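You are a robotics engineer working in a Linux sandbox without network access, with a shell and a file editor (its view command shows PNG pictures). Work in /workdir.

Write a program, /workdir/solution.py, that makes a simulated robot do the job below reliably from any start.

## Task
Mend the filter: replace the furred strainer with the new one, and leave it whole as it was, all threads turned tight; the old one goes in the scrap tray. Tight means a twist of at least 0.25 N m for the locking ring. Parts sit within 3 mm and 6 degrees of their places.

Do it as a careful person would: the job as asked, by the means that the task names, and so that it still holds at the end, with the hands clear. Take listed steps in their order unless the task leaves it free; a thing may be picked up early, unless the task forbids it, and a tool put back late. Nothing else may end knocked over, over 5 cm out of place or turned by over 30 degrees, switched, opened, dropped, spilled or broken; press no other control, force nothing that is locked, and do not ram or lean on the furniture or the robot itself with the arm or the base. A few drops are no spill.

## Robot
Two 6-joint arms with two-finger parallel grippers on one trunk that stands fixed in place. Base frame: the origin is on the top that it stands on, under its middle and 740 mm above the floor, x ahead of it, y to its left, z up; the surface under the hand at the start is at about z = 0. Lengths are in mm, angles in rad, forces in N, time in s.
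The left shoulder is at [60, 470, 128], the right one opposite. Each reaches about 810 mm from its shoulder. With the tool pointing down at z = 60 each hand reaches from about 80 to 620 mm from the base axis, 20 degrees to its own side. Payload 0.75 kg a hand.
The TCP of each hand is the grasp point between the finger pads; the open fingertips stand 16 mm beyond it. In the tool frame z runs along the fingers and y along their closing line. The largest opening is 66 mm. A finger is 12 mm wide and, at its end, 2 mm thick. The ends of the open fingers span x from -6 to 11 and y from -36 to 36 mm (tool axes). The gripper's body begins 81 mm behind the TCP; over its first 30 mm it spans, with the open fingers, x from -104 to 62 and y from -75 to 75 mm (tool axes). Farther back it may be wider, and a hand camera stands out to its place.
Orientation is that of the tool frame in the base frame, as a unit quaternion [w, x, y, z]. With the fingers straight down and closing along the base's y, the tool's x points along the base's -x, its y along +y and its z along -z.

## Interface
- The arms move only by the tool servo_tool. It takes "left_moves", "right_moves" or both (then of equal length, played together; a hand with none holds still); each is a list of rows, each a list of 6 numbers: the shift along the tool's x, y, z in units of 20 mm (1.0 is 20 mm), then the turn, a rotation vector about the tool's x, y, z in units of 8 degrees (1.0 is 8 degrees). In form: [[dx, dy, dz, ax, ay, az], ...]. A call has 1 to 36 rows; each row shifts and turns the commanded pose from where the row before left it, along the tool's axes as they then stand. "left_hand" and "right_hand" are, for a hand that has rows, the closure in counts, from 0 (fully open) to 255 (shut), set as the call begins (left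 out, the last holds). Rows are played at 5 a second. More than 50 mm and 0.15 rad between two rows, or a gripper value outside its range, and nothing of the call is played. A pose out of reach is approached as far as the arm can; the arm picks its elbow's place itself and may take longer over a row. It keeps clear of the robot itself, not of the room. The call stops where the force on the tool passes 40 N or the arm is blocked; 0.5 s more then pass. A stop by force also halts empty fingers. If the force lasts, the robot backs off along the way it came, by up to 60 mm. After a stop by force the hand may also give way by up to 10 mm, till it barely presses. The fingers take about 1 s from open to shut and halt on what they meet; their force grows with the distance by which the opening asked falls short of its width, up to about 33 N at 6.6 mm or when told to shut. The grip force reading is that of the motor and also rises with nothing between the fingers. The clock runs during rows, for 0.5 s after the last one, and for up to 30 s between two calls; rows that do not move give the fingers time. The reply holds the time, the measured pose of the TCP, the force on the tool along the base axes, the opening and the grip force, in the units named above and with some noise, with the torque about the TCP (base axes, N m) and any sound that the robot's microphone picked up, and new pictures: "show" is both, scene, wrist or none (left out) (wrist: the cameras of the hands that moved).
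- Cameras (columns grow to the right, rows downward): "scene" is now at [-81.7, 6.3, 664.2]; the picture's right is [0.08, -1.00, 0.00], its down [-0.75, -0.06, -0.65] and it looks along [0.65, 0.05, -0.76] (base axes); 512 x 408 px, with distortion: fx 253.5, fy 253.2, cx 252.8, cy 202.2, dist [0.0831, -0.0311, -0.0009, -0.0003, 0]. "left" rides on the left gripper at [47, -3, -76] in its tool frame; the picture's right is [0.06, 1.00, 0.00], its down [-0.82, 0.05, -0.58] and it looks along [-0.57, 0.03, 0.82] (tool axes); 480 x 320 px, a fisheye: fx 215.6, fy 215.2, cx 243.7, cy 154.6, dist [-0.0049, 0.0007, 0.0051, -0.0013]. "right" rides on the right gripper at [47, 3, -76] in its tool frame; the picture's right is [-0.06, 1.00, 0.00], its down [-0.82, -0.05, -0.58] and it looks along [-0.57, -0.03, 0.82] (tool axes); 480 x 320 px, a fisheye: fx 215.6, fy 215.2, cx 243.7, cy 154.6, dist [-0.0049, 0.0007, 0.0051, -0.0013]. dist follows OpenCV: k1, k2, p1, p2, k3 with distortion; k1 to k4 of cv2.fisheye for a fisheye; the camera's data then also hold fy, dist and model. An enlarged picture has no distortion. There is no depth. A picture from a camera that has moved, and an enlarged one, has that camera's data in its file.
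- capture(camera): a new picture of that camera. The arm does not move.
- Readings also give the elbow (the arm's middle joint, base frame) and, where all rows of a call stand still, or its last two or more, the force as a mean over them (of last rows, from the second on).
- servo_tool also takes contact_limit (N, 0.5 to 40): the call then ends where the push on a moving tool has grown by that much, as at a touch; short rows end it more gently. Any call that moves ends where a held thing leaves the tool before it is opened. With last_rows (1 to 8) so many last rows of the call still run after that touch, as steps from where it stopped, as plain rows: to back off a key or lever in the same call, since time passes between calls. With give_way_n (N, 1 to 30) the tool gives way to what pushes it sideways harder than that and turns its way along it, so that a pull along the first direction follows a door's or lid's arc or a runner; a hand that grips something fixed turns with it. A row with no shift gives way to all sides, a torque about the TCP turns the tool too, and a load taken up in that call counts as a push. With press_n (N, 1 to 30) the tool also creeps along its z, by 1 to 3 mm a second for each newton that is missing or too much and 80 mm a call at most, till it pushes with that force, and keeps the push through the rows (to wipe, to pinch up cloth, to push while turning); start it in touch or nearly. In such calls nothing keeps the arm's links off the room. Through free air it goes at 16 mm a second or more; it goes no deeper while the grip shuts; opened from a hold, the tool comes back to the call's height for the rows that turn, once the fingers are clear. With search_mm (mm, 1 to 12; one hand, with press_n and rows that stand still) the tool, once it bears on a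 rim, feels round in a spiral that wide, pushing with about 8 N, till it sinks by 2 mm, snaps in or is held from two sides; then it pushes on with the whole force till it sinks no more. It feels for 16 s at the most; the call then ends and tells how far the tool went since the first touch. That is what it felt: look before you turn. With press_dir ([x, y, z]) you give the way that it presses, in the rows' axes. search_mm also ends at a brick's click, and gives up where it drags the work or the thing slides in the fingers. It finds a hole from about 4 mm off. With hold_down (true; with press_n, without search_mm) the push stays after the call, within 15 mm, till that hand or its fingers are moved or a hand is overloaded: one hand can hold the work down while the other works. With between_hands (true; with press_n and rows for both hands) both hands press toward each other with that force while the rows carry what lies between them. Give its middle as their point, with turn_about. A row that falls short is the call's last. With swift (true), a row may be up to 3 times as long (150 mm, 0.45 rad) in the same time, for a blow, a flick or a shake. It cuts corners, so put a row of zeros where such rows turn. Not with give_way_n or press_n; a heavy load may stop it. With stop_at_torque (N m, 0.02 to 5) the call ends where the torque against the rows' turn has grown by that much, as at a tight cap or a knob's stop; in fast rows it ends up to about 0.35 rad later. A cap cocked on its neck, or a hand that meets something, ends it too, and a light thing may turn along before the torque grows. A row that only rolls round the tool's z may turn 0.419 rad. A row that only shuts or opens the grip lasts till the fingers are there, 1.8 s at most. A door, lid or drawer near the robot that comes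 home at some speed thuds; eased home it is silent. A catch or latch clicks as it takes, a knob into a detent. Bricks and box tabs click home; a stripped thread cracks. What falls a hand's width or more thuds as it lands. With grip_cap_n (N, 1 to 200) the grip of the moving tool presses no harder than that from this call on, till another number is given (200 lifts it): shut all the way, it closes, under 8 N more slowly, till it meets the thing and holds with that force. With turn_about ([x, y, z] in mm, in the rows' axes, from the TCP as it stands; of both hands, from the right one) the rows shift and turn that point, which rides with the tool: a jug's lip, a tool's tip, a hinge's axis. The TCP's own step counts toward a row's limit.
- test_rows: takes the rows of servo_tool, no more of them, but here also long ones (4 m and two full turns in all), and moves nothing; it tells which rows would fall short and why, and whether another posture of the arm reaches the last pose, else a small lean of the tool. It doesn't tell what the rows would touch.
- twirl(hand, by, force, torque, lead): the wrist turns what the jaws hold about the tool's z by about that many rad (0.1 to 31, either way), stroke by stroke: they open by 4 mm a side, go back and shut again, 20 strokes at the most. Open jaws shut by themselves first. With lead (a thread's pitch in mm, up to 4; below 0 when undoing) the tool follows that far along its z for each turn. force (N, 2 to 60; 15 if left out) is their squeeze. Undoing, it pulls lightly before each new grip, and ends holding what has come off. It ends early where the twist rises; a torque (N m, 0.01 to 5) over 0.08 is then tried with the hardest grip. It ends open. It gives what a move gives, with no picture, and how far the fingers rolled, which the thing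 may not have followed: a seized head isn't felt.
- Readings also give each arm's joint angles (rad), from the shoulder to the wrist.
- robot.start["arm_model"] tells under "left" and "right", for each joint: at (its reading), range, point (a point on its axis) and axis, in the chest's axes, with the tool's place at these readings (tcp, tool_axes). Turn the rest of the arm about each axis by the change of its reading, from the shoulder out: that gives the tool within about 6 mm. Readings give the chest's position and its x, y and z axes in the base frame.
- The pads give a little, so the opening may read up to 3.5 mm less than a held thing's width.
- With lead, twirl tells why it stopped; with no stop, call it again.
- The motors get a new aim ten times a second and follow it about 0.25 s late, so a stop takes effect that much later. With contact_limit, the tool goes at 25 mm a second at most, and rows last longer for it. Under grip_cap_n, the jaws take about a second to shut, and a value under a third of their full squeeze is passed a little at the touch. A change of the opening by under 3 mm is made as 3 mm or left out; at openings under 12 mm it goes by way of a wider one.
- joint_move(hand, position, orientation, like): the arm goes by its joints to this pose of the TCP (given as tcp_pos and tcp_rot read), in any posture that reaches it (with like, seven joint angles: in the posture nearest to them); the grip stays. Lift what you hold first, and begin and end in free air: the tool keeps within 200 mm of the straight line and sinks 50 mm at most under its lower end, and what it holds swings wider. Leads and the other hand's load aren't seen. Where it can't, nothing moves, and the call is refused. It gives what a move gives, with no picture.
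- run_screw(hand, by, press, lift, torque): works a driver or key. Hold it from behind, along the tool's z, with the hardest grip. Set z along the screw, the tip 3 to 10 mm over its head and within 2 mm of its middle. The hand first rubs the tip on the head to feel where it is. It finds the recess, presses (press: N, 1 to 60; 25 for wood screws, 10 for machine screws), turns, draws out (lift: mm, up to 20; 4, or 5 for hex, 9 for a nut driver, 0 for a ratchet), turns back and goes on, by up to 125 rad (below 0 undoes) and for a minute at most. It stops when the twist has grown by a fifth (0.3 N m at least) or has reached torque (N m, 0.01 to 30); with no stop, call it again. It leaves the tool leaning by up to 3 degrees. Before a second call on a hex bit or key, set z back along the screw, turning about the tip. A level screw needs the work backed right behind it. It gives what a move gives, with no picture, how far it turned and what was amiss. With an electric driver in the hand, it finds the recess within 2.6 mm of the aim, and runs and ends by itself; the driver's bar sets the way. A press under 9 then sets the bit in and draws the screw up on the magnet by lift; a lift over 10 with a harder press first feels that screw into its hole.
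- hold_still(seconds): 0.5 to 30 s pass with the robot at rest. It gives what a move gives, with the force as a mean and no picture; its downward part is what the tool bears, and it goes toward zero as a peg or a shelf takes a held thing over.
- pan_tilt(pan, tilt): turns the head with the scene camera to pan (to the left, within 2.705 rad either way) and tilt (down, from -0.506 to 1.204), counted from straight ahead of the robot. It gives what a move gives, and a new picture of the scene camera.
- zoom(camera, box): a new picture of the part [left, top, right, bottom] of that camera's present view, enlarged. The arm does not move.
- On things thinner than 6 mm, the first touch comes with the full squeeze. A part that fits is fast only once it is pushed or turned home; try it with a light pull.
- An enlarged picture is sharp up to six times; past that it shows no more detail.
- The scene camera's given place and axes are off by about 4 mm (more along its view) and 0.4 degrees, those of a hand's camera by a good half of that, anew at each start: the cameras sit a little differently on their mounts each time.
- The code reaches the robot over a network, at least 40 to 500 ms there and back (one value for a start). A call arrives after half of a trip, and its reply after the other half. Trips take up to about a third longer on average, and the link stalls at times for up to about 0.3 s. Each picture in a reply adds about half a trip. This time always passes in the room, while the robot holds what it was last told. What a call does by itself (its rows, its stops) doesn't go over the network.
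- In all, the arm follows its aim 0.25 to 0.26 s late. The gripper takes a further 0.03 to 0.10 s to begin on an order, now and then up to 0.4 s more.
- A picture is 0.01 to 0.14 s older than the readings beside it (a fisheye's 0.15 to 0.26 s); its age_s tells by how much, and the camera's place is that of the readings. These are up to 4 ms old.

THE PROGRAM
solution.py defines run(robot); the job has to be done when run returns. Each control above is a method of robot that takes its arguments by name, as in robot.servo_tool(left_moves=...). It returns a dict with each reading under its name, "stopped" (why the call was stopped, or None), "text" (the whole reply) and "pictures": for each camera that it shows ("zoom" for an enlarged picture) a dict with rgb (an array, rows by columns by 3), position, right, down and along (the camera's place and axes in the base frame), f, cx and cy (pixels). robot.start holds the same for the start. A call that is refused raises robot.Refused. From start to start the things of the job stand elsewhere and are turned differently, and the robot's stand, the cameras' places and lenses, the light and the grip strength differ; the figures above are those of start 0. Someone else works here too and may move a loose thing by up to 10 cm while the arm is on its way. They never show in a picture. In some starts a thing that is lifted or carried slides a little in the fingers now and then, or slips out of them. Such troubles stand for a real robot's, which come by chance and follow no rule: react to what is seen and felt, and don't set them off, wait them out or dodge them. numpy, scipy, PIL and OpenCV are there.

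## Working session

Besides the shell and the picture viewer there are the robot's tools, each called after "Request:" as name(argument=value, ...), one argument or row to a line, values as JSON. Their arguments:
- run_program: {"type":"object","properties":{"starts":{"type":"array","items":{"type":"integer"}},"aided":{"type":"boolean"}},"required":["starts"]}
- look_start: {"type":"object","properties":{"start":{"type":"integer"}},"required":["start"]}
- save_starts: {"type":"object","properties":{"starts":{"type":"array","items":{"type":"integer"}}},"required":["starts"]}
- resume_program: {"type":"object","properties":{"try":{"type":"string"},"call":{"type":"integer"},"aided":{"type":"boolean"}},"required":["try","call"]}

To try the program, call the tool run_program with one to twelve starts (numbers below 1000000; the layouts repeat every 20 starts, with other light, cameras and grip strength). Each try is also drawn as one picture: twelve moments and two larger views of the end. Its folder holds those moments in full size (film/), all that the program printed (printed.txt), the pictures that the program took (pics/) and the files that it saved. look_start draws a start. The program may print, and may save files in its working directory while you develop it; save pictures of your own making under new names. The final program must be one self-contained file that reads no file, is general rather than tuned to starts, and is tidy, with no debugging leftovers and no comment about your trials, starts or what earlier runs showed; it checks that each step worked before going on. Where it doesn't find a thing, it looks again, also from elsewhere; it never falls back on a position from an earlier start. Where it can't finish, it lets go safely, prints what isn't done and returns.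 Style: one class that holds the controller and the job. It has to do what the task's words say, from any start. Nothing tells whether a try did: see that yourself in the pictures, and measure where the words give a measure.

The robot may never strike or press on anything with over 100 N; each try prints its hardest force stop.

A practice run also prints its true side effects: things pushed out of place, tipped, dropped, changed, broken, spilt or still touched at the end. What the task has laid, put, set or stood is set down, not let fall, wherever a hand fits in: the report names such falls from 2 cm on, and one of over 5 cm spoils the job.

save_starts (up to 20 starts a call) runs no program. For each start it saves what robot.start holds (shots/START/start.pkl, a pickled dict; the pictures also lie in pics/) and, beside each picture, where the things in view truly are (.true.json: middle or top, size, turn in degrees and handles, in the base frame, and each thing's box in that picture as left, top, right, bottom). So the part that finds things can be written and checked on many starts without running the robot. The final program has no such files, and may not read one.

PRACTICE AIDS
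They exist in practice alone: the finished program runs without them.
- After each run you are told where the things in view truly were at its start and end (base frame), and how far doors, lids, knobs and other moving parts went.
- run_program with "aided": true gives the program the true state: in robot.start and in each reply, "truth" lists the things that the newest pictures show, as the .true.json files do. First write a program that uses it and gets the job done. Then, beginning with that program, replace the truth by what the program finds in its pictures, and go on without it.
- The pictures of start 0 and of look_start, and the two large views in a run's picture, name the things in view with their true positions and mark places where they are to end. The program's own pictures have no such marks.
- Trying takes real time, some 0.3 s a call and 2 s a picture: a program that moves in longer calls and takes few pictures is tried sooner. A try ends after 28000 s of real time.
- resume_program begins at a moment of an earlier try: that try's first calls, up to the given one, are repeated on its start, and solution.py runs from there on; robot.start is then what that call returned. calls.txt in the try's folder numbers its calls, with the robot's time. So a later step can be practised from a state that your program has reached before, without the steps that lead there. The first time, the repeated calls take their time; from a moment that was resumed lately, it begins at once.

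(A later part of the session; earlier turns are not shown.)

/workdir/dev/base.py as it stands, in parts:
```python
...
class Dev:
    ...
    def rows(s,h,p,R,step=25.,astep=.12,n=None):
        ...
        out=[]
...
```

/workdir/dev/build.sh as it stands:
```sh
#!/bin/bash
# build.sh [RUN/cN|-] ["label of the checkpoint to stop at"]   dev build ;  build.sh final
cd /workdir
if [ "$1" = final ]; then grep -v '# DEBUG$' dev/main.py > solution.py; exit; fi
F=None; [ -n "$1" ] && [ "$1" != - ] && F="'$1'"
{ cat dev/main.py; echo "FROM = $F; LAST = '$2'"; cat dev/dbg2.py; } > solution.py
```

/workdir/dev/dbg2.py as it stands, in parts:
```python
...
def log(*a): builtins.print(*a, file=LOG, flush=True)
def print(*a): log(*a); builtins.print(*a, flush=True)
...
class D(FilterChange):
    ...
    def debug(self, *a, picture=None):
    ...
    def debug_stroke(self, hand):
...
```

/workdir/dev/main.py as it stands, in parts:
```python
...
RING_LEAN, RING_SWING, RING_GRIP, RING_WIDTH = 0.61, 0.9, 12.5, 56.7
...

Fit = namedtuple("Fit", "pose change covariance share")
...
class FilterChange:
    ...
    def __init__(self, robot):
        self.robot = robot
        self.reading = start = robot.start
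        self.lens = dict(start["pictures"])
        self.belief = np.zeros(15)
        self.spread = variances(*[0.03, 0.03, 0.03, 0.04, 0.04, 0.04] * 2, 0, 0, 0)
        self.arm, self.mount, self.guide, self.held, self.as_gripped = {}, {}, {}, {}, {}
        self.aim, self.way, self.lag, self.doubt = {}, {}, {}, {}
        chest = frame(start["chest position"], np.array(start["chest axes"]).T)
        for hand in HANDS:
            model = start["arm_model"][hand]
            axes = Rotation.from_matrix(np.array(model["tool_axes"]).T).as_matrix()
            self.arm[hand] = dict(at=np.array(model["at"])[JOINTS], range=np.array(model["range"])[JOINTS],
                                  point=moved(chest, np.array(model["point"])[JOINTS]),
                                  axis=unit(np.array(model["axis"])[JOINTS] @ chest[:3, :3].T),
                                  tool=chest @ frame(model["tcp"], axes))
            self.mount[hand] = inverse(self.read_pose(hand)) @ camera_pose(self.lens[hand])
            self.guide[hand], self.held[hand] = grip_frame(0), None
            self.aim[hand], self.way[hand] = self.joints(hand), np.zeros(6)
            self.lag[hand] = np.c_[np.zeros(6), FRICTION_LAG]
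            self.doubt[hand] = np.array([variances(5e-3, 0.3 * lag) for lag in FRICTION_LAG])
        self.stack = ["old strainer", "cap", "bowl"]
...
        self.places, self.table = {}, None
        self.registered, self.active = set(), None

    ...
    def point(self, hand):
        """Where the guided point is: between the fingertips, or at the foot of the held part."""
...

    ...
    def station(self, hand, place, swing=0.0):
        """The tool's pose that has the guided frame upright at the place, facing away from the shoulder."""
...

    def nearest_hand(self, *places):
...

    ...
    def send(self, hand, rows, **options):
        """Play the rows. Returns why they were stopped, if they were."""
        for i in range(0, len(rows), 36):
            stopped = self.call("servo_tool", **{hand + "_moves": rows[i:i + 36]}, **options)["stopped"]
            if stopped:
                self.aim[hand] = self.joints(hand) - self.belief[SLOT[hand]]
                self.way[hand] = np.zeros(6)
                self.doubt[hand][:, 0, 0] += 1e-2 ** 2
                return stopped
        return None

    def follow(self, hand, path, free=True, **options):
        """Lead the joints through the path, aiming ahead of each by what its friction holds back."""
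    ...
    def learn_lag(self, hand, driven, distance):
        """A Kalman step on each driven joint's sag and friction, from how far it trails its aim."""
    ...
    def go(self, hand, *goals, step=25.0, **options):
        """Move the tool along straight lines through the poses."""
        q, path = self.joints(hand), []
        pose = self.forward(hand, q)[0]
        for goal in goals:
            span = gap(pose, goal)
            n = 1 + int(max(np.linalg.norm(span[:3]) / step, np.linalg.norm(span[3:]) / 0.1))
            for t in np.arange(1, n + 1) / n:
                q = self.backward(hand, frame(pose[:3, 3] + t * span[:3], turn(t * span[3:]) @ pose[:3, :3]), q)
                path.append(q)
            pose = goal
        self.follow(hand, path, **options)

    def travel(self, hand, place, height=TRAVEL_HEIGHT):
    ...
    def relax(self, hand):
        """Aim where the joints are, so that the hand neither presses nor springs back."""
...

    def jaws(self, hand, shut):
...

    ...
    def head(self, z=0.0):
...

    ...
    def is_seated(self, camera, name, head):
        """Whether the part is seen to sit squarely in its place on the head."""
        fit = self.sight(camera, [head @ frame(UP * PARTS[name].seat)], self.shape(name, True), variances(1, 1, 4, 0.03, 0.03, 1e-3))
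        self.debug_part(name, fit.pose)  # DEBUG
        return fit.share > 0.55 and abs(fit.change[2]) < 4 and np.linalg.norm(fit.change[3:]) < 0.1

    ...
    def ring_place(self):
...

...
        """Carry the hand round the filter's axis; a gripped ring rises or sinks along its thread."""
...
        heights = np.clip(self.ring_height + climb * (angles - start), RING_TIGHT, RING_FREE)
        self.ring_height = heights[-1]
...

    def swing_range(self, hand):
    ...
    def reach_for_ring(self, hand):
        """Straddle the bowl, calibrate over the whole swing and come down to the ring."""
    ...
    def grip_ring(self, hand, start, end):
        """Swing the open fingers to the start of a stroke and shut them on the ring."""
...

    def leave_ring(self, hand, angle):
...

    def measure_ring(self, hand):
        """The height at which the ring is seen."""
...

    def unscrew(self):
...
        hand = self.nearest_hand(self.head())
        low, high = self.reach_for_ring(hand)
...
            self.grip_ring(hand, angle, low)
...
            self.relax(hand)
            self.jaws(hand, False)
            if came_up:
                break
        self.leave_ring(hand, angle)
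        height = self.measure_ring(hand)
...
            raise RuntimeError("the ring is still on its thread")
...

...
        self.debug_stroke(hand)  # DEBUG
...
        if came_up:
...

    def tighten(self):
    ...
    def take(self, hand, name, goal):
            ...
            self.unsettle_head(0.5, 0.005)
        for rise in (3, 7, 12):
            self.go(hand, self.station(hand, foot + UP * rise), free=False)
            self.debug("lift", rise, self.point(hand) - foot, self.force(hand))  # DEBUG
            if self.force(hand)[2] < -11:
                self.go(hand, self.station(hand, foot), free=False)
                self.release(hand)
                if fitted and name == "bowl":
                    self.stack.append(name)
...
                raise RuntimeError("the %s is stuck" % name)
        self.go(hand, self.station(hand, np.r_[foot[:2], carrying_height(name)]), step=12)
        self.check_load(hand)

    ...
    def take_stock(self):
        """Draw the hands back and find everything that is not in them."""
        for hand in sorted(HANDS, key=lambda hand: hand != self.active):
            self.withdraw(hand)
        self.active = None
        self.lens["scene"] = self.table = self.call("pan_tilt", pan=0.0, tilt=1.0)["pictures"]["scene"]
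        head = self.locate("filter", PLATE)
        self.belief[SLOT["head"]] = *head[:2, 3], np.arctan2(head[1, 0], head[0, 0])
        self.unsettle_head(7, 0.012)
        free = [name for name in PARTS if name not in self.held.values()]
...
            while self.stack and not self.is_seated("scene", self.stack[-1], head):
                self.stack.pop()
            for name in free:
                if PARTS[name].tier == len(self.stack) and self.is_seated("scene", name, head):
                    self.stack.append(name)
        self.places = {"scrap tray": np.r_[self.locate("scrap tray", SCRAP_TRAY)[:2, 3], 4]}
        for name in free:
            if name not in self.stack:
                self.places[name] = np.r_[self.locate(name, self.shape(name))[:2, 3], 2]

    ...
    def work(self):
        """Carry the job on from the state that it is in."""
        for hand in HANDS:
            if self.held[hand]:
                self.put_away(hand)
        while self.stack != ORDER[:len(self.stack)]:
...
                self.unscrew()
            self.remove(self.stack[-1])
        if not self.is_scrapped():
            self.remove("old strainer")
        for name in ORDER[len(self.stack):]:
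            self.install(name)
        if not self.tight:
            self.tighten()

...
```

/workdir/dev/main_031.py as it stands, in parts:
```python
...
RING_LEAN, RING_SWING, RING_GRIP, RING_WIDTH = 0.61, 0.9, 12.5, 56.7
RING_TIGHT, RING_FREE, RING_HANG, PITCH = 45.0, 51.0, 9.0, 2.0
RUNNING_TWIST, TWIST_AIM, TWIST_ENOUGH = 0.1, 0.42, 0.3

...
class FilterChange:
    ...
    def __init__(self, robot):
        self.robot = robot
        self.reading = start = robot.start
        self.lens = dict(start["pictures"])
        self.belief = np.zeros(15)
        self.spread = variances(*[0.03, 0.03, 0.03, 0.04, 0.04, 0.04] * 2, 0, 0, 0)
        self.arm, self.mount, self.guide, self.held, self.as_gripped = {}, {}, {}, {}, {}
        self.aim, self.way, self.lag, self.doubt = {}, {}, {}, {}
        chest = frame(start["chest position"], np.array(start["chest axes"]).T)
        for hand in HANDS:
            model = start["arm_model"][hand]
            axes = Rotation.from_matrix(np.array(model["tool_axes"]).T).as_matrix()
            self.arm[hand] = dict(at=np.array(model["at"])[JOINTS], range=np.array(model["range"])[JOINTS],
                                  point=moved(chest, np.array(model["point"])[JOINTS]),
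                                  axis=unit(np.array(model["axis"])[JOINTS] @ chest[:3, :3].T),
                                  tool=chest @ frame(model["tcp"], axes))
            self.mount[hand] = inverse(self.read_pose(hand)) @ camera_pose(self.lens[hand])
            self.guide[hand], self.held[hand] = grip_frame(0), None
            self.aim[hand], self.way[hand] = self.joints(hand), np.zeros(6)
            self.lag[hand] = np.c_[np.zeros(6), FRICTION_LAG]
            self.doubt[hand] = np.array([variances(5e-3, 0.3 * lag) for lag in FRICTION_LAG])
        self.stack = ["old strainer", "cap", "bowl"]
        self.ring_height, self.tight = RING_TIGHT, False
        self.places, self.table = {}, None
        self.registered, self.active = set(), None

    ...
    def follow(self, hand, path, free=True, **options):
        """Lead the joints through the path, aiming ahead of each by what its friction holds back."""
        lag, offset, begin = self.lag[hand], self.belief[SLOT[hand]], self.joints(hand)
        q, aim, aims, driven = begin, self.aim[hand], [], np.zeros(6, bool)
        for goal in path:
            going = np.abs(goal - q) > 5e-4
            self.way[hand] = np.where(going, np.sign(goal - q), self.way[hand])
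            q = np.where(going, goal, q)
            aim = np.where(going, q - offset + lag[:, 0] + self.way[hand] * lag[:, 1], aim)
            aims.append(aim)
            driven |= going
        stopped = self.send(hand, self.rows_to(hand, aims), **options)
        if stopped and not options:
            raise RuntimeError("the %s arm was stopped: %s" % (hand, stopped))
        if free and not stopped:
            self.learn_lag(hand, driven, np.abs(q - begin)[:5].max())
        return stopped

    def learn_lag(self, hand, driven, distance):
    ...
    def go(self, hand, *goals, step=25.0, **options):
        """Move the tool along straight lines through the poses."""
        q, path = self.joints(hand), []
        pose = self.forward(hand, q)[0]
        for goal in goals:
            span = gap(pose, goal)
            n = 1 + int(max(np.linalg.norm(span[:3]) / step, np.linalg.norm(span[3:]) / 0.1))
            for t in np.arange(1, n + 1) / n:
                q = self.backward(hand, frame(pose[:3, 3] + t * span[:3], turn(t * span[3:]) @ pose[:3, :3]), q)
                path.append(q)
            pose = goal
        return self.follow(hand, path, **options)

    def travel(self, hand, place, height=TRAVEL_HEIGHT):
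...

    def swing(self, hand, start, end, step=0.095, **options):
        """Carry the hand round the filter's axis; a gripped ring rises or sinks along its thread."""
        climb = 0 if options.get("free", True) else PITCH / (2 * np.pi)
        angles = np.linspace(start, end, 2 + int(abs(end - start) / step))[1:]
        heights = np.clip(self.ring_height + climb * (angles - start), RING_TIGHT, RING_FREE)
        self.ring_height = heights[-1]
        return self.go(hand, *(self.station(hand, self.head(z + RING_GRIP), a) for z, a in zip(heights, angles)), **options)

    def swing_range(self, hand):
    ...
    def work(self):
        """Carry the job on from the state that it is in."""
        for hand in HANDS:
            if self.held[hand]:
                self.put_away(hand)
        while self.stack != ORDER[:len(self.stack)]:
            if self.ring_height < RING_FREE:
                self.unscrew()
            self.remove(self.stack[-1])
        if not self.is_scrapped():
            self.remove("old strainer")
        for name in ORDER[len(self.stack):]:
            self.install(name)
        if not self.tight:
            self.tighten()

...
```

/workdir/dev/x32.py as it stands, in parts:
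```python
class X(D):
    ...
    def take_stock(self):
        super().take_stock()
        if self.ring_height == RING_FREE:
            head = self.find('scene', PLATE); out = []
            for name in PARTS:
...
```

```bash
cd /workdir; grep -n 'options\|RING_FREE' dev/main.py; python3 - <<'EOF'
p='dev/main.py'; s=open(p).read()
def rep(a,b):
    global s
    assert s.count(a)==1,(s.count(a),a)
    s=s.replace(a,b)
rep('''        """Play the rows. Returns why they were stopped, if they were."""
''','''        """Play the rows. Returns why they were stopped, if they were."""
''')
rep('''        if stopped and not options:
            raise RuntimeError("the %s arm was stopped: %s" % (hand, stopped))
        if free and not stopped:
            self.learn_lag(hand, driven, np.abs(q - begin)[:5].max())
        return stopped
''','''        if stopped:
            raise RuntimeError("the %s arm was stopped: %s" % (hand, stopped))
        if free:
            self.learn_lag(hand, driven, np.abs(q - begin)[:5].max())
''')
rep("        return self.follow(hand, path, **options)\n","        self.follow(hand, path, **options)\n")
rep('''    def swing(self, hand, start, end, step=0.095, **options):
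        """Carry the hand round the filter's axis; a gripped ring rises or sinks along its thread."""
        climb = 0 if options.get("free", True) else PITCH / (2 * np.pi)
        angles = np.linspace(start, end, 2 + int(abs(end - start) / step))[1:]
        heights = np.clip(self.ring_height + climb * (angles - start), RING_TIGHT, RING_FREE)
        self.ring_height = heights[-1]
        return self.go(hand, *(self.station(hand, self.head(z + RING_GRIP), a) for z, a in zip(heights, angles)), **options)
''','''    def swing(self, hand, start, end, lift=0.0, free=True, **options):
        """Carry the hand round the filter's axis; a gripped ring rises or sinks along its thread."""
        climb = 0 if free else PITCH / (2 * np.pi)
        angles = np.linspace(start, end, 2 + int(abs(end - start) / 0.095))[1:]
        heights = np.clip(self.ring_height + climb * (angles - start), RING_TIGHT, RING_FREE)
        self.ring_height = heights[-1]
        path = [self.station(hand, self.head(z + RING_GRIP + lift), a) for z, a in zip(heights, angles)]
        self.go(hand, *path, free=free, **options)
''')
rep('''    def leave_ring(self, hand, angle):
        self.swing(hand, angle, 0)
        self.go(hand, self.station(hand, self.head(100)))
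''','''    def leave_ring(self, hand, angle):
        self.go(hand, self.station(hand, self.head(85), angle), step=8)
        self.go(hand, *(self.station(hand, self.head(100), a) for a in np.linspace(angle, 0, 7)))
''')
rep('''    def unscrew(self):
        hand = self.nearest_hand(self.head())
        low, high = self.reach_for_ring(hand)
        angle, turns = 0.0, (RING_FREE - self.ring_height) / PITCH + 0.4
        for _ in range(int(np.ceil(turns * 2 * np.pi / (high - low)))):
            self.grip_ring(hand, angle, low)
            self.swing(hand, low, high, free=False)
            self.debug_stroke(hand)  # DEBUG
            self.jaws(hand, False)
            angle = high
        self.leave_ring(hand, angle)
        height = self.measure_ring(hand)
        if height < RING_FREE - 3:
            self.ring_height = max(height, RING_TIGHT)
            raise RuntimeError("the ring is still on its thread")
''','''    def unscrew(self):
        """Turn the ring back until it comes up off its thread."""
        hand = self.nearest_hand(self.head())
        low, high = self.reach_for_ring(hand)
        angle, came_up = 0.0, False
        for _ in range(int(4 * 2 * np.pi / (high - low))):
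            self.grip_ring(hand, angle, low)
            angle, came_up = high, self.loosening_stroke(hand, low, high)
            self.relax(hand)
            self.jaws(hand, False)
            if came_up:
                break
        self.leave_ring(hand, angle)
        height = self.measure_ring(hand)
        if not came_up or height < RING_FREE - 3:
            self.ring_height = np.clip(height, RING_TIGHT, RING_FREE)
            raise RuntimeError("the ring is still on its thread")
        self.ring_height, self.screwed = RING_FREE, False

    def loosening_stroke(self, hand, start, end):
        """Turn the gripped ring, with a light pull near the thread's end. Returns whether it came up."""
        height = self.point(hand)[2]
        pull = RING_PULL if self.ring_height > RING_FREE - 1.3 else 0.0
        self.swing(hand, start, end, height + pull - self.ring_place()[2], free=False, stop_at_torque=JAM_TWIST)
        self.debug("rise", pull, self.point(hand)[2] - height)  # DEBUG
        self.debug_stroke(hand)  # DEBUG
        came_up = pull > 0 and self.point(hand)[2] > height + 3
        if came_up:
            self.go(hand, self.station(hand, self.head(height + 1), end), free=False)
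        return came_up
''')
rep('''        low, high = self.reach_for_ring(hand)
        angle, twists = 0.0, []
''','''        low, high = self.reach_for_ring(hand)
        angle, twists, self.screwed = 0.0, [], True
''')
rep('''                    self.stack.append(name)
                    self.ring_height = RING_FREE - 1.5
''','''                    self.stack.append(name)
                    self.screwed = True
''')
rep("        self.ring_height, self.tight = RING_TIGHT, False\n","        self.ring_height, self.screwed, self.tight = RING_TIGHT, True, False\n")
rep("        if self.ring_height == RING_FREE:\n","        if not self.screwed:\n")
rep("            if self.ring_height < RING_FREE:\n","            if self.screwed:\n")
rep("RING_TIGHT, RING_FREE, RING_HANG, PITCH = 45.0, 51.0, 9.0, 2.0\n","RING_TIGHT, RING_FREE, RING_HANG, RING_PULL, PITCH = 45.0, 51.0, 9.0, 5.0, 2.0\n")
rep("RUNNING_TWIST, TWIST_AIM, TWIST_ENOUGH = 0.1, 0.39, 0.3\n","RUNNING_TWIST, TWIST_AIM, TWIST_ENOUGH, JAM_TWIST = 0.1, 0.39, 0.3, 0.6\n")
open(p,'w').write(s)
EOF
dev/build.sh - "remove cap"; python3 -c "import solution"
```

```text
54:RING_TIGHT, RING_FREE, RING_HANG, PITCH = 45.0, 51.0, 9.0, 2.0
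432:    def send(self, hand, rows, **options):
435:            stopped = self.call("servo_tool", **{hand + "_moves": rows[i:i + 36]}, **options)["stopped"]
443:    def follow(self, hand, path, free=True, **options):
454:        stopped = self.send(hand, self.rows_to(hand, aims), **options)
455:        if stopped and not options:
473:    def go(self, hand, *goals, step=25.0, **options):
484:        return self.follow(hand, path, **options)
772:    def swing(self, hand, start, end, step=0.095, **options):
774:        climb = 0 if options.get("free", True) else PITCH / (2 * np.pi)
776:        heights = np.clip(self.ring_height + climb * (angles - start), RING_TIGHT, RING_FREE)
778:        return self.go(hand, *(self.station(hand, self.head(z + RING_GRIP), a) for z, a in zip(heights, angles)), **options)
831:        angle, turns = 0.0, (RING_FREE - self.ring_height) / PITCH + 0.4
840:        if height < RING_FREE - 3:
918:                    self.ring_height = RING_FREE - 1.5
1011:        if self.ring_height == RING_FREE:
1037:            if self.ring_height < RING_FREE:
```

Request:
run_program(
  starts=[44,39,48,1,7,35],
  aided=true,
)

```text
start 44: the program ran to its end; ended at 249 s after 140 calls; force stops 0; side effects: none; picture: runs/034_start44/film.png
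truly, at the start (base frame, mm): inlet filter head middle [317.0, 53.0, 36.0], turned -57.0 degrees; new strainer middle [227.0, 275.0, 43.0], turned -102.0 degrees; centring cap middle [317.0, 53.0, 136.0], turned -57.0 degrees; filter bowl middle [317.0, 53.0, 103.0], turned -57.0 degrees; locking ring middle [317.0, 53.0, 54.0], turned -57.0 degrees; furred strainer middle [317.0, 53.0, 97.0], turned -57.0 degrees; scrap top [292.0, -218.0, 4.0], turned -84.0 degrees; cartridge tray middle [297.0, 316.0, 7.0], turned -102.0 degrees; scrap tray middle [292.0, -218.0, 13.0], turned -84.0 degrees; filter leaflet middle [555.0, 40.0, 133.0], turned -90.0 degrees
truly, at the end (base frame, mm): inlet filter head middle [314.0, 57.0, 36.0], turned -56.0 degrees; new strainer middle [227.0, 275.0, 43.0], turned -102.0 degrees; centring cap middle [315.0, 57.0, 136.0], turned -57.0 degrees; filter bowl middle [192.0, 5.0, 49.0], turned -70.0 degrees; locking ring middle [191.0, 5.0, 10.0], turned -3.0 degrees; furred strainer middle [314.0, 57.0, 97.0], turned -57.0 degrees; scrap top [292.0, -218.0, 4.0], turned -84.0 degrees; scrap tray middle [292.0, -218.0, 13.0], turned -84.0 degrees; cartridge tray middle [297.0, 316.0, 7.0], turned -102.0 degrees; filter leaflet middle [555.0, 40.0, 133.0], turned -90.0 degrees

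start 39: the program ran to its end; ended at 251 s after 142 calls; force stops 0; side effects: none; picture: runs/034_start39/film.png
truly, at the start (base frame, mm): inlet filter head middle [396.0, 63.0, 36.0], turned -120.0 degrees; new strainer middle [250.0, 289.0, 43.0], turned -91.0 degrees; centring cap middle [396.0, 63.0, 136.0], turned -120.0 degrees; filter bowl middle [396.0, 63.0, 103.0], turned -120.0 degrees; locking ring middle [396.0, 63.0, 54.0], turned -120.0 degrees; furred strainer middle [396.0, 63.0, 97.0], turned -120.0 degrees; scrap top [345.0, -163.0, 4.0], turned -112.0 degrees; cartridge tray middle [311.0, 343.0, 7.0], turned -91.0 degrees; scrap tray middle [345.0, -163.0, 13.0], turned -112.0 degrees; filter leaflet middle [605.0, 90.0, 133.0], turned -90.0 degrees
truly, at the end (base frame, mm): inlet filter head middle [390.0, 71.0, 36.0], turned -119.0 degrees; new strainer middle [250.0, 289.0, 43.0], turned -91.0 degrees; centring cap middle [390.0, 71.0, 136.0], turned -119.0 degrees; filter bowl middle [258.0, 19.0, 49.0], turned -133.0 degrees; locking ring middle [258.0, 19.0, 10.0], turned -71.0 degrees; furred strainer middle [390.0, 71.0, 97.0], turned -119.0 degrees; scrap top [345.0, -163.0, 4.0], turned -112.0 degrees; scrap tray middle [345.0, -163.0, 13.0], turned -112.0 degrees; filter leaflet middle [605.0, 90.0, 133.0], turned -90.0 degrees; cartridge tray middle [311.0, 343.0, 7.0], turned -91.0 degrees

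start 48: the program ran to its end; ended at 294 s after 156 calls; force stops 0; side effects: none; picture: runs/034_start48/film.png
truly, at the start (base frame, mm): inlet filter head middle [157.0, -46.0, 36.0], turned -63.0 degrees; new strainer middle [190.0, 232.0, 43.0], turned -103.0 degrees; centring cap middle [157.0, -46.0, 136.0], turned -63.0 degrees; filter bowl middle [157.0, -46.0, 103.0], turned -63.0 degrees; locking ring middle [157.0, -46.0, 54.0], turned -63.0 degrees; furred strainer middle [157.0, -46.0, 97.0], turned -63.0 degrees; scrap top [326.0, -255.0, 4.0], turned -85.0 degrees; scrap tray middle [326.0, -255.0, 13.0], turned -85.0 degrees; filter leaflet middle [556.0, -6.0, 133.0], turned -89.0 degrees; cartridge tray middle [261.0, 272.0, 7.0], turned -103.0 degrees
truly, at the end (base frame, mm): inlet filter head middle [155.0, -57.0, 36.0], turned -65.0 degrees; new strainer middle [190.0, 232.0, 43.0], turned -103.0 degrees; centring cap middle [155.0, -57.0, 136.0], turned -19.0 degrees; filter bowl middle [313.0, -11.0, 49.0], turned -36.0 degrees; locking ring middle [313.0, -11.0, 10.0], turned -42.0 degrees; furred strainer middle [155.0, -57.0, 97.0], turned -20.0 degrees; scrap top [326.0, -255.0, 4.0], turned -85.0 degrees; filter leaflet middle [556.0, -6.0, 133.0], turned -89.0 degrees; scrap tray middle [326.0, -255.0, 13.0], turned -85.0 degrees; cartridge tray middle [261.0, 272.0, 7.0], turned -103.0 degrees

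start 1: the program ran to its end; ended at 356 s after 182 calls; force stops 0; side effects: none; picture: runs/034_start1/film.png
truly, at the start (base frame, mm): inlet filter head middle [385.0, 1.0, 36.0], turned -82.0 degrees; new strainer middle [278.0, 171.0, 43.0], turned -74.0 degrees; centring cap middle [385.0, 1.0, 136.0], turned -82.0 degrees; filter bowl middle [385.0, 1.0, 103.0], turned -82.0 degrees; locking ring middle [385.0, 1.0, 54.0], turned -82.0 degrees; furred strainer middle [385.0, 1.0, 97.0], turned -82.0 degrees; scrap top [322.0, -254.0, 4.0], turned -110.0 degrees; scrap tray middle [322.0, -254.0, 13.0], turned -110.0 degrees; cartridge tray middle [321.0, 240.0, 7.0], turned -74.0 degrees; filter leaflet middle [605.0, -10.0, 133.0], turned -90.0 degrees
truly, at the end (base frame, mm): inlet filter head middle [376.0, -9.0, 36.0], turned -80.0 degrees; new strainer middle [278.0, 171.0, 43.0], turned -74.0 degrees; centring cap middle [376.0, -9.0, 136.0], turned -81.0 degrees; filter bowl middle [220.0, -13.0, 49.0], turned -43.0 degrees; locking ring middle [220.0, -13.0, 10.0], turned 2.0 degrees; furred strainer middle [376.0, -9.0, 97.0], turned -80.0 degrees; scrap top [322.0, -254.0, 4.0], turned -110.0 degrees; scrap tray middle [322.0, -254.0, 13.0], turned -110.0 degrees; cartridge tray middle [321.0, 240.0, 7.0], turned -74.0 degrees; filter leaflet middle [605.0, -10.0, 133.0], turned -90.0 degrees
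[131] STOPPED servo_tool stopped in row 6 (right hand): the held thing left the tool; the commanded pose is now the measured one
[131] TEXT servo_tool ['stopped in row 6 (right hand): the held thing left the tool; the commanded pose is now the measured one']
Trouble: the right arm was stopped: stopped in row 6 (right hand): the held thing left the tool; the commanded pose is now the measured one.

start 7: the program ran to its end; ended at 248 s after 143 calls; force stops 0; side effects: none; picture: runs/034_start7/film.png
truly, at the start (base frame, mm): inlet filter head middle [294.0, -57.0, 36.0], turned -60.0 degrees; new strainer middle [252.0, 110.0, 43.0], turned -89.0 degrees; centring cap middle [294.0, -57.0, 136.0], turned -60.0 degrees; filter bowl middle [294.0, -57.0, 103.0], turned -60.0 degrees; locking ring middle [294.0, -57.0, 54.0], turned -60.0 degrees; furred strainer middle [294.0, -57.0, 97.0], turned -60.0 degrees; scrap top [383.0, -345.0, 4.0], turned -116.0 degrees; scrap tray middle [383.0, -345.0, 13.0], turned -116.0 degrees; filter leaflet middle [605.0, -60.0, 133.0], turned -90.0 degrees; cartridge tray middle [311.0, 165.0, 7.0], turned -89.0 degrees
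truly, at the end (base frame, mm): inlet filter head middle [291.0, -63.0, 36.0], turned -61.0 degrees; new strainer middle [252.0, 110.0, 43.0], turned -89.0 degrees; centring cap middle [291.0, -63.0, 136.0], turned -61.0 degrees; filter bowl middle [146.0, -50.0, 49.0], turned -39.0 degrees; locking ring middle [146.0, -50.0, 10.0], turned 22.0 degrees; furred strainer middle [291.0, -63.0, 97.0], turned -61.0 degrees; cartridge tray middle [311.0, 165.0, 7.0], turned -89.0 degrees; scrap tray middle [383.0, -345.0, 13.0], turned -116.0 degrees

start 35: the program ran to its end; ended at 285 s after 152 calls; force stops 0; side effects: none; picture: runs/034_start35/film.png
truly, at the start (base frame, mm): inlet filter head middle [206.0, 20.0, 36.0], turned -98.0 degrees; new strainer middle [243.0, 238.0, 43.0], turned -82.0 degrees; centring cap middle [206.0, 20.0, 136.0], turned -98.0 degrees; filter bowl middle [206.0, 20.0, 103.0], turned -98.0 degrees; locking ring middle [206.0, 20.0, 54.0], turned -98.0 degrees; furred strainer middle [206.0, 20.0, 97.0], turned -98.0 degrees; scrap top [257.0, -192.0, 4.0], turned -87.0 degrees; scrap tray middle [257.0, -192.0, 13.0], turned -87.0 degrees; filter leaflet middle [555.0, 111.0, 133.0], turned -90.0 degrees; cartridge tray middle [294.0, 301.0, 7.0], turned -82.0 degrees
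truly, at the end (base frame, mm): inlet filter head middle [205.0, 26.0, 36.0], turned -98.0 degrees; new strainer middle [243.0, 238.0, 43.0], turned -82.0 degrees; centring cap middle [205.0, 25.0, 136.0], turned -98.0 degrees; filter bowl middle [350.0, 101.0, 49.0], turned -72.0 degrees; locking ring middle [350.0, 102.0, 10.0], turned -26.0 degrees; furred strainer middle [205.0, 26.0, 97.0], turned -99.0 degrees; scrap top [257.0, -192.0, 4.0], turned -87.0 degrees; filter leaflet middle [555.0, 111.0, 133.0], turned -90.0 degrees; cartridge tray middle [294.0, 301.0, 7.0], turned -82.0 degrees; scrap tray middle [257.0, -192.0, 13.0], turned -87.0 degrees
```

```bash
cd /workdir; for s in 44 39 48 1 7 35; do echo == $s; python3 - <<EOF
import re
L=open('runs/034_start$s/log.txt').read()
print(' '.join('%s/%s'%(a[0],b) for a,b in re.findall(r'rise (\S+) (\S+)',L)))
for l in re.findall(r'.*stroke.*',L)[-3:]: print(l[:150])
for l in re.findall(r'.*(?:part ring|lift|take ).*',L)[:6]: print(l[:150])
EOF
done; grep -A70 'CHECKPOINT c2' runs/034_start1/log.txt | grep -v surprise | cut -c1-190
```

```text
== 44
0/-0.07 0/-0.24 0/-0.29 0/0.07 0/-0.37 0/0.12 0/-0.34 0/0.03 0/0.1 5/-0.23 5/5.95
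[89] stroke ring 50.2 p [-0.08  1.15 -1.71] F [-2.   6.  -1.2] tw -0.17 56.2 T ring 165.0 50.0 head [315.0, 56.0] -57.0
[96] stroke ring 50.7 p [-1.48  1.35 -1.35] F [-1.1  4.9  0.2] tw -0.16 56.8 T ring -89.0 51.0 head [314.0, 58.0] -56.0
[102] stroke ring 51.0 p [-0.22 -0.57  5.53] F [-1.3  4.   0.3] tw -0.10 57.2 T ring 15.0 57.0 head [314.0, 58.0] -56.0
      part ring [314.61  58.91  51.89] tilt [ 0.19 -0.01] err [0.64 1.91 0.39] true tilt 0
[117] take bowl 38.8 [-1.6 -0.3  3.3] 
[118] lift 3 [-0.35  0.68  0.79] [ 2.9 -4.   0. ] 
[119] lift 7 [0.23 0.01 5.95] [-1.2  0.6 -2.7] 
[120] lift 12 [ 2.04 -0.74 11.24] [-0.9  0.5 -3.9] 
== 39
0/-0.25 0/-0.34 0/-0.31 0/-0.1 0/-0.5 0/-0.01 0/-0.28 0/0.14 0/-0.28 5/0.41 5/4.15
[92] stroke ring 50.2 p [ 0.83  2.44 -1.12] F [-2.6  6.4  0.8] tw -0.11 56.5 T ring 101.0 50.0 head [391.0, 70.0] -119.0
[99] stroke ring 50.7 p [-1.39  1.5   0.6 ] F [-1.1  5.9 -0.8] tw -0.18 56.9 T ring -154.0 51.0 head [390.0, 71.0] -119.0
[105] stroke ring 51.0 p [-0.35  0.46  3.97] F [-0.9  4.8 -0.2] tw -0.07 56.9 T ring -50.0 54.0 head [390.0, 71.0] -119.0
      part ring [392.61  62.51  51.84] tilt [0.01 0.23] err [ 2.61 -8.45  0.34] true tilt 0
[120] take bowl 38.9 [0.6 1.6 2.1] 
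[121] lift 3 [-0.39 -0.48  2.95] [ 2.6 -5.2 -0.8] 
[122] lift 7 [-1.01  0.39  5.56] [ 0.6 -1.1 -8.1] 
[123] lift 12 [-1.08  0.07 10.69] [ 0.1  0.8 -2.6] 
== 48
0/0.75 0/0.96 0/1.13 0/0.83 0/0.79 0/0.93 0/0.82 0/0.97 0/0.67 0/0.99 5/0.8 5/0.94 5/7.21
[101] stroke ring 50.3 p [ 1.07 -2.13  0.82] F [-2.4 -6.9  0.7] tw -0.15 56.8 T ring 170.0 50.0 head [156.0, -53.0] -65.0
[108] stroke ring 50.7 p [ 1.45 -2.8   0.08] F [-2.5 -7.3 -2.1] tw -0.16 56.8 T ring -103.0 51.0 head [156.0, -55.0] -65.0
[115] stroke ring 51.0 p [1.5  0.65 6.65] F [-3.3 -5.6  0. ] tw -0.09 56.0 T ring -17.0 57.0 head [155.0, -57.0] -65.0
      part ring [151.55 -55.59  51.33] tilt [-0.01  0.08] err [-3.45  0.42 -0.17] true tilt 0
[132] take bowl 38.4 [0.8 4.4 0.9] 
[133] lift 3 [-0.04 -0.67  0.54] [-0.5 -2.4  0. ] 
[134] lift 7 [ 0.   -0.45  4.17] [ 1.5  1.7 -3.8] 
[135] lift 12 [-0.96 -1.32  7.16] [ 1.2  1.1 -2.9] 
== 1
0/-0.04 0/-0.27 0/-0.08 0/-1.07 0/-1.08 0/-0.86 0/-1.16 0/-1.25 0/-1.34 5/-0.59 5/6.01
[92] stroke ring 50.2 p [-1.22 -2.08 -1.72] F [-8.1 -9.2  0. ] tw -0.13 56.2 T ring 141.0 50.0 head [380.0, -5.0] -81.0
[98] stroke ring 50.7 p [-5.02 -2.55 -0.74] F [-6.9 -5.9 -4.6] tw -0.11 57.0 T ring -113.0 51.0 head [377.0, -9.0] -80.0
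[105] stroke ring 51.0 p [ 0.64 -0.43  7.17] F [-4.4 -4.8 -0.1] tw -0.10 57.0 T ring -8.0 58.0 head [376.0, -9.0] -80.0
      part ring [375.57  -9.19  51.37] tilt [-0.01  0.08] err [-0.44 -0.18 -0.13] true tilt 0
[127] take bowl 38.8 [-0.4 -0.4 -0.5] 
[128] lift 3 [-0.53 -0.08  1.62] [ 0.4  0.4 -3. ] 
[129] lift 7 [-0.7   0.05  5.82] [ 0.  -0.5 -2.3] 
[130] lift 12 [-0.42  0.24 12.95] [ 0.4  0.  -2.7] 
[160] take bowl 38.8 [ 1.5  0.7 -0.1] 
== 7
0/0.6 0/0.34 0/0.45 0/0.11 0/0.33 0/0.38 0/0.2 0/-0.05 0/-0.26 5/-0.07 5/5.8
[88] stroke ring 50.2 p [-1.32 -0.55 -0.55] F [-4.8 -8.5  1. ] tw -0.16 57.1 T ring 161.0 50.0 head [292.0, -60.0] -60.0
[97] stroke ring 50.7 p [-1.34 -0.54 -0.99] F [-6.1 -4.8  0. ] tw -0.10 56.8 T ring -95.0 51.0 head [292.0, -61.0] -60.0
[105] stroke ring 51.0 p [-0.95  1.    6.08] F [-5.  -4.3 -0.1] tw -0.11 56.4 T ring 10.0 57.0 head [292.0, -62.0] -61.0
      part ring [295.24 -55.59  50.39] tilt [-0.16  0.56] err [ 3.21  6.5  -1.11] true tilt 0
[121] take bowl 38.8 [ 2.   2.6 -0.4] 
[122] lift 3 [-0.22  0.52  2.48] [1.7 4.4 0.1] 
[123] lift 7 [-0.13  0.44  5.48] [ 0.  -0.6 -3.5] 
[124] lift 12 [-0.94 -0.61  9.3 ] [-0.2 -0.9 -3.1] 
== 35
0/-0.64 0/-0.68 0/-0.83 0/-0.81 0/-0.78 0/-0.79 0/-0.79 0/-0.79 0/-0.79 0/-0.63 5/-1.14 5/-0.99 5/3.83
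[98] stroke ring 50.3 p [-2.39  3.31 -1.95] F [0.6 4.3 0.8] tw -0.10 57.1 T ring 141.0 50.0 head [204.0, 24.0] -99.0
[106] stroke ring 50.7 p [-1.66  2.84 -1.24] F [-1.4  5.  -0.3] tw -0.12 56.9 T ring -132.0 51.0 head [204.0, 25.0] -98.0
[113] stroke ring 51.0 p [-1.    1.36  3.78] F [-0.1  4.5 -0.5] tw -0.06 56.7 T ring -45.0 56.0 head [204.0, 25.0] -98.0
      part ring [202.92  22.35  50.97] tilt [0.32 0.18] err [-2.03 -3.62 -0.53] true tilt 0
[131] take bowl 38.9 [ 1.7 -3.4  1. ] 
[132] lift 3 [-0.17  0.39  0.95] [-1.5  3.1 -0.2] 
[133] lift 7 [-0.18 -0.16  5.76] [ 1.   0.3 -3.8] 
[134] lift 12 [-0.69  0.36  9.87] [ 0.   0.4 -3.2] 
CHECKPOINT c2 call 112 clock 259.1 real 490 ===== remove bowl
[114] sight right blue [-1.12 -1.77  0.37 -0.19  0.1  -0.14] [0.13 0.13 0.32 0.12 0.1  0.13] 0.86 n 1 dbg/114_24.jpg
      head [375.84  -8.9 ] yaw 99.0 err [-0.16  0.1 ] -1.0 off [ -7.81   9.11  -6.53 -12.24  47.92   3.62]
[116] sight right blue [-1.32  1.82 -1.05  0.16  0.26  0.05] [0.13 0.12 0.31 0.12 0.11 0.12] 0.89 n 1 dbg/116_25.jpg
      head [375.7  -9.1] yaw 99.0 err [-0.3 -0.1] -1.0 off [ -9.04   8.48  -7.67 -11.41  44.4    3.74]
[118] sight right blue [ 0.55 -0.43  0.48 -0.09 -0.05  0.02] [0.1  0.11 0.25 0.12 0.11 0.11] 0.89 n 1 dbg/118_26.jpg
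      head [375.69  -9.11] yaw 99.0 err [-0.31 -0.11] -1.0 off [ -9.37   8.39  -6.36 -10.94  44.95   3.72]
[126] settle 7 [-0.61  0.19 -0.32] 
[127] take bowl 38.8 [-0.4 -0.4 -0.5] 
[128] lift 3 [-0.53 -0.08  1.62] [ 0.4  0.4 -3. ] 
[129] lift 7 [-0.7   0.05  5.82] [ 0.  -0.5 -2.3] 
[130] lift 12 [-0.42  0.24 12.95] [ 0.4  0.  -2.7] 
[131] STOPPED servo_tool stopped in row 6 (right hand): the held thing left the tool; the commanded pose is now the measured one
[131] TEXT servo_tool ['stopped in row 6 (right hand): the held thing left the tool; the commanded pose is now the measured one']
Trouble: the right arm was stopped: stopped in row 6 (right hand): the held thing left the tool; the commanded pose is now the measured one.
CHECKPOINT c3 call 131 clock 286.2 real 527 ===== stock
[141] sight scene blue [-2.86  2.26  2.69  0.26  0.08  7.87] [0.1  0.64 0.87 0.23 0.27 0.17] 0.97 n 1 dbg/141_27.jpg
      part filter [377.82 -12.92   2.69] tilt [0.25 0.11] err [ 1.98 -3.86  2.19] true tilt 0
[142] sight scene blue [-0.56  0.42 -1.67 -0.54 -0.08  0.  ] [0.25 0.91 1.03 1.46 1.2  0.06] 0.96 n 1 dbg/142_28.jpg
      part cap [378.05 -13.31 129.02] tilt [-0.27 -0.06] err [ 2.01 -4.32  0.52] true tilt 0
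[143] sight scene dark [-0.32 -0.33 -0.71 -1.45 -0.02  0.  ] [0.2  0.77 1.06 0.42 0.18 0.06] 0.89 n 1 dbg/143_29.jpg
      part bowl [378.43 -13.09  55.98] tilt [-1.18 -0.15] err [ 1.42 -4.22  1.97] true tilt 0
[145] sight scene red [-1.43  6.27  1.61  0.87 -0.02  0.66] [0.2  0.78 1.02 0.22 0.29 0.17] 0.95 n 1 dbg/145_30.jpg
      part scrap tray [ 323.64 -259.06    1.61] tilt [ 0.81 -0.33] err [ 1.81 -5.13  1.11] true tilt 0
[147] sight scene white [-4.84 -0.85  1.06 -0.   -0.01  0.33] [ 1.37  0.64  2.37  0.23  0.32 11.38] 1.0 n 1 dbg/147_31.jpg
      part new strainer [283.16 169.15   1.06] tilt [-0.01  0.  ] err [ 5.15 -1.84 -2.94] true tilt 0
STOCK ['old strainer', 'cap', 'bowl'] {'scrap tray': array([ 323.64, -259.06,    4.  ]), 'new strainer': array([283.16, 169.15,   2.  ])} {'left': None, 'right': None}
CHECKPOINT c4 call 147 clock 300.3 real 550 ===== remove bowl
[149] sight right blue [ 5.18 -0.12  1.19 -0.04 -0.15 -0.66] [0.12 0.12 0.33 0.13 0.12 0.16] 0.89 n 1 dbg/149_32.jpg
      head [376.91  -8.52] yaw 99.0 err [0.91 0.48] -1.0 off [ -9.14   9.37  -4.79 -11.92  44.83   3.09]
[151] sight right blue [-1.54  1.58 -1.32  0.15  0.28  0.11] [0.12 0.12 0.32 0.13 0.12 0.13] 0.87 n 1 dbg/151_33.jpg
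      head [376.87  -8.91] yaw 99.0 err [0.87 0.09] -1.0 off [-10.34   8.14  -5.8  -10.99  41.61   4.  ]
[153] sight right blue [ 0.42  0.05  0.3   0.03 -0.05 -0.  ] [0.11 0.11 0.26 0.13 0.11 0.12] 0.87 n 1 dbg/153_34.jpg
      head [376.97  -8.81] yaw 99.0 err [0.97 0.19] -1.0 off [-10.54   8.34  -5.25 -11.68  41.23   3.58]
[159] settle 6 [-0.6  -0.55 -1.11] 
[160] take bowl 38.8 [ 1.5  0.7 -0.1] 
[161] lift 3 [-0.29 -0.52  2.94] [-0.7 -1.1 -2.4] 
[162] lift 7 [-0.14 -0.21  4.85] [ 2.3  1.6 -6.3] 
[163] lift 12 [-1.14 -0.32 10.07] [ 0.3  0.3 -3.4] 
[165] sight right dark [ 0.69 -0.48 -0.28 -0.3  -1.55  0.  ] [0.24 0.13 0.49 0.32 0.74 0.06] 0.8 n 18 dbg/165_35.jpg
      part bowl [378.41  -9.92 171.28] tilt [-1.17 -0.82] err [ 0.41 -0.62 -1.74] true tilt 0
      hold [ 1.16  0.16 60.6 ]
[165] spot right [220. -10.] 19.72 dbg/165_36.jpg
[167] sight right dark [ 0.76 -0.52 -0.42 -0.33 -1.46  0.  ] [0.22 0.12 0.4  0.28 0.73 0.06] 0.87 n 18 dbg/167_37.jpg
      part bowl [292.09  -8.45 171.02] tilt [0.09 0.1 ] err [ 1.17  1.63 -0.98] true tilt 2
      hold [ 1.01  0.16 60.74]
[169] sight right dark [ 1.34 -0.73 -1.76 -0.6  -2.85  0.  ] [0.2  0.14 0.36 0.27 0.55 0.06] 0.91 n 18 dbg/169_38.jpg
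      part bowl [221.9  -10.08 169.93] tilt [-1.35 -1.12] err [-0.25  2.96 -1.09] true tilt 2
      hold [ 1.97  0.09 62.07]
[171] sight right dark [ 1.05 -0.6  -1.09 -0.39 -1.69  0.  ] [0.23 0.14 0.39 0.28 0.57 0.06] 0.86 n 18 dbg/171_39.jpg
      part bowl [222.04 -11.63  48.42] tilt [0.63 0.79] err [-0.42  4.04 -0.59] true tilt 3
      hold [ 0.98  0.18 61.42]
[174] lower 5.76 [-0.8   0.28  0.69] [1.  1.3 2. ] 
[175] lower 3.26 [ 1.31 -0.75  0.16] [-1.2  1.3  1.2] 
[176] lower 0.76 [ 0.08 -0.27  0.28] [-1.6 -3.5 -0.6] 
[177] lower -1.74 [-0.48  0.98  1.16] [ 0.  -1.4  4.2] 
[178] lower -4.24 [0.64 2.17 3.49] [-0.4  0.5  8.1] 
[182] sight right dark [ 0.16 -0.38 -3.41  0.21 -0.17 -0.  ] [0.21 0.28 0.46 0.28 0.2  0.06] 0.86 n 2 dbg/182_40.jpg
      part bowl [220.8   -8.21  -1.41] tilt [-0.17 -0.21] err [ 0.65  4.61 -1.41] true tilt 0
CHECKPOINT c5 call 182 clock 355.6 real 637 ===== remove cap
```

```bash
cd /workdir; python3 - <<'EOF'
p='dev/main.py'; s=open(p).read()
def rep(a,b):
    global s
    assert s.count(a)==1,(s.count(a),a)
    s=s.replace(a,b)
rep("self.point(hand)[2] > height + 3\n","self.point(hand)[2] > height + pull / 2\n")
rep('''            raise RuntimeError("the %s arm was stopped: %s" % (hand, stopped))
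''','''            raise RuntimeError(stopped)
''')
rep("fit.share > 0.55 and abs(fit.change[2]) < 4","fit.share > 0.6 and abs(fit.change[2]) < 4")
open(p,'w').write(s)
EOF
python3 - <<'EOF'
import glob,re
import numpy as np
# hand-camera seat checks: the sight just before a CHECKPOINT that follows an install
v={}
for f in sorted(glob.glob('/workdir/runs/02[89]_start*/log.txt')+glob.glob('/workdir/runs/032_start*/log.txt')):
    for seg in open(f).read().split('CHECKPOINT'):
        h=seg.split('\n')[0]
        if 'install' in h:
            m=re.findall(r'sight (?:left|right) \w+ \[(.*?)\] \[.*?\] (\S+)',seg)
            if m: v.setdefault(h.split('install ')[1],[]).append((float(m[-1][1]),float(m[-1][0].split()[2])))
for k,a in v.items(): a=np.array(a); print(k,np.sort(a[:,0])[:6],np.sort(a[:,1])[[0,1,-2,-1]])
EOF
cp dev/main.py dev/main_035.py; dev/build.sh -; python3 -c "import solution"
```

```text
new strainer [0.83 0.87 0.88 0.92 0.92 0.92] [-1.94 -1.75  0.41  0.92]
cap [0.   0.   0.91 1.   1.   1.  ] [-1.11 -1.02  0.34  0.51]
bowl [0.62 0.76 0.79 0.79 0.79 0.8 ] [-2.48 -2.16 -0.59  2.12]
```

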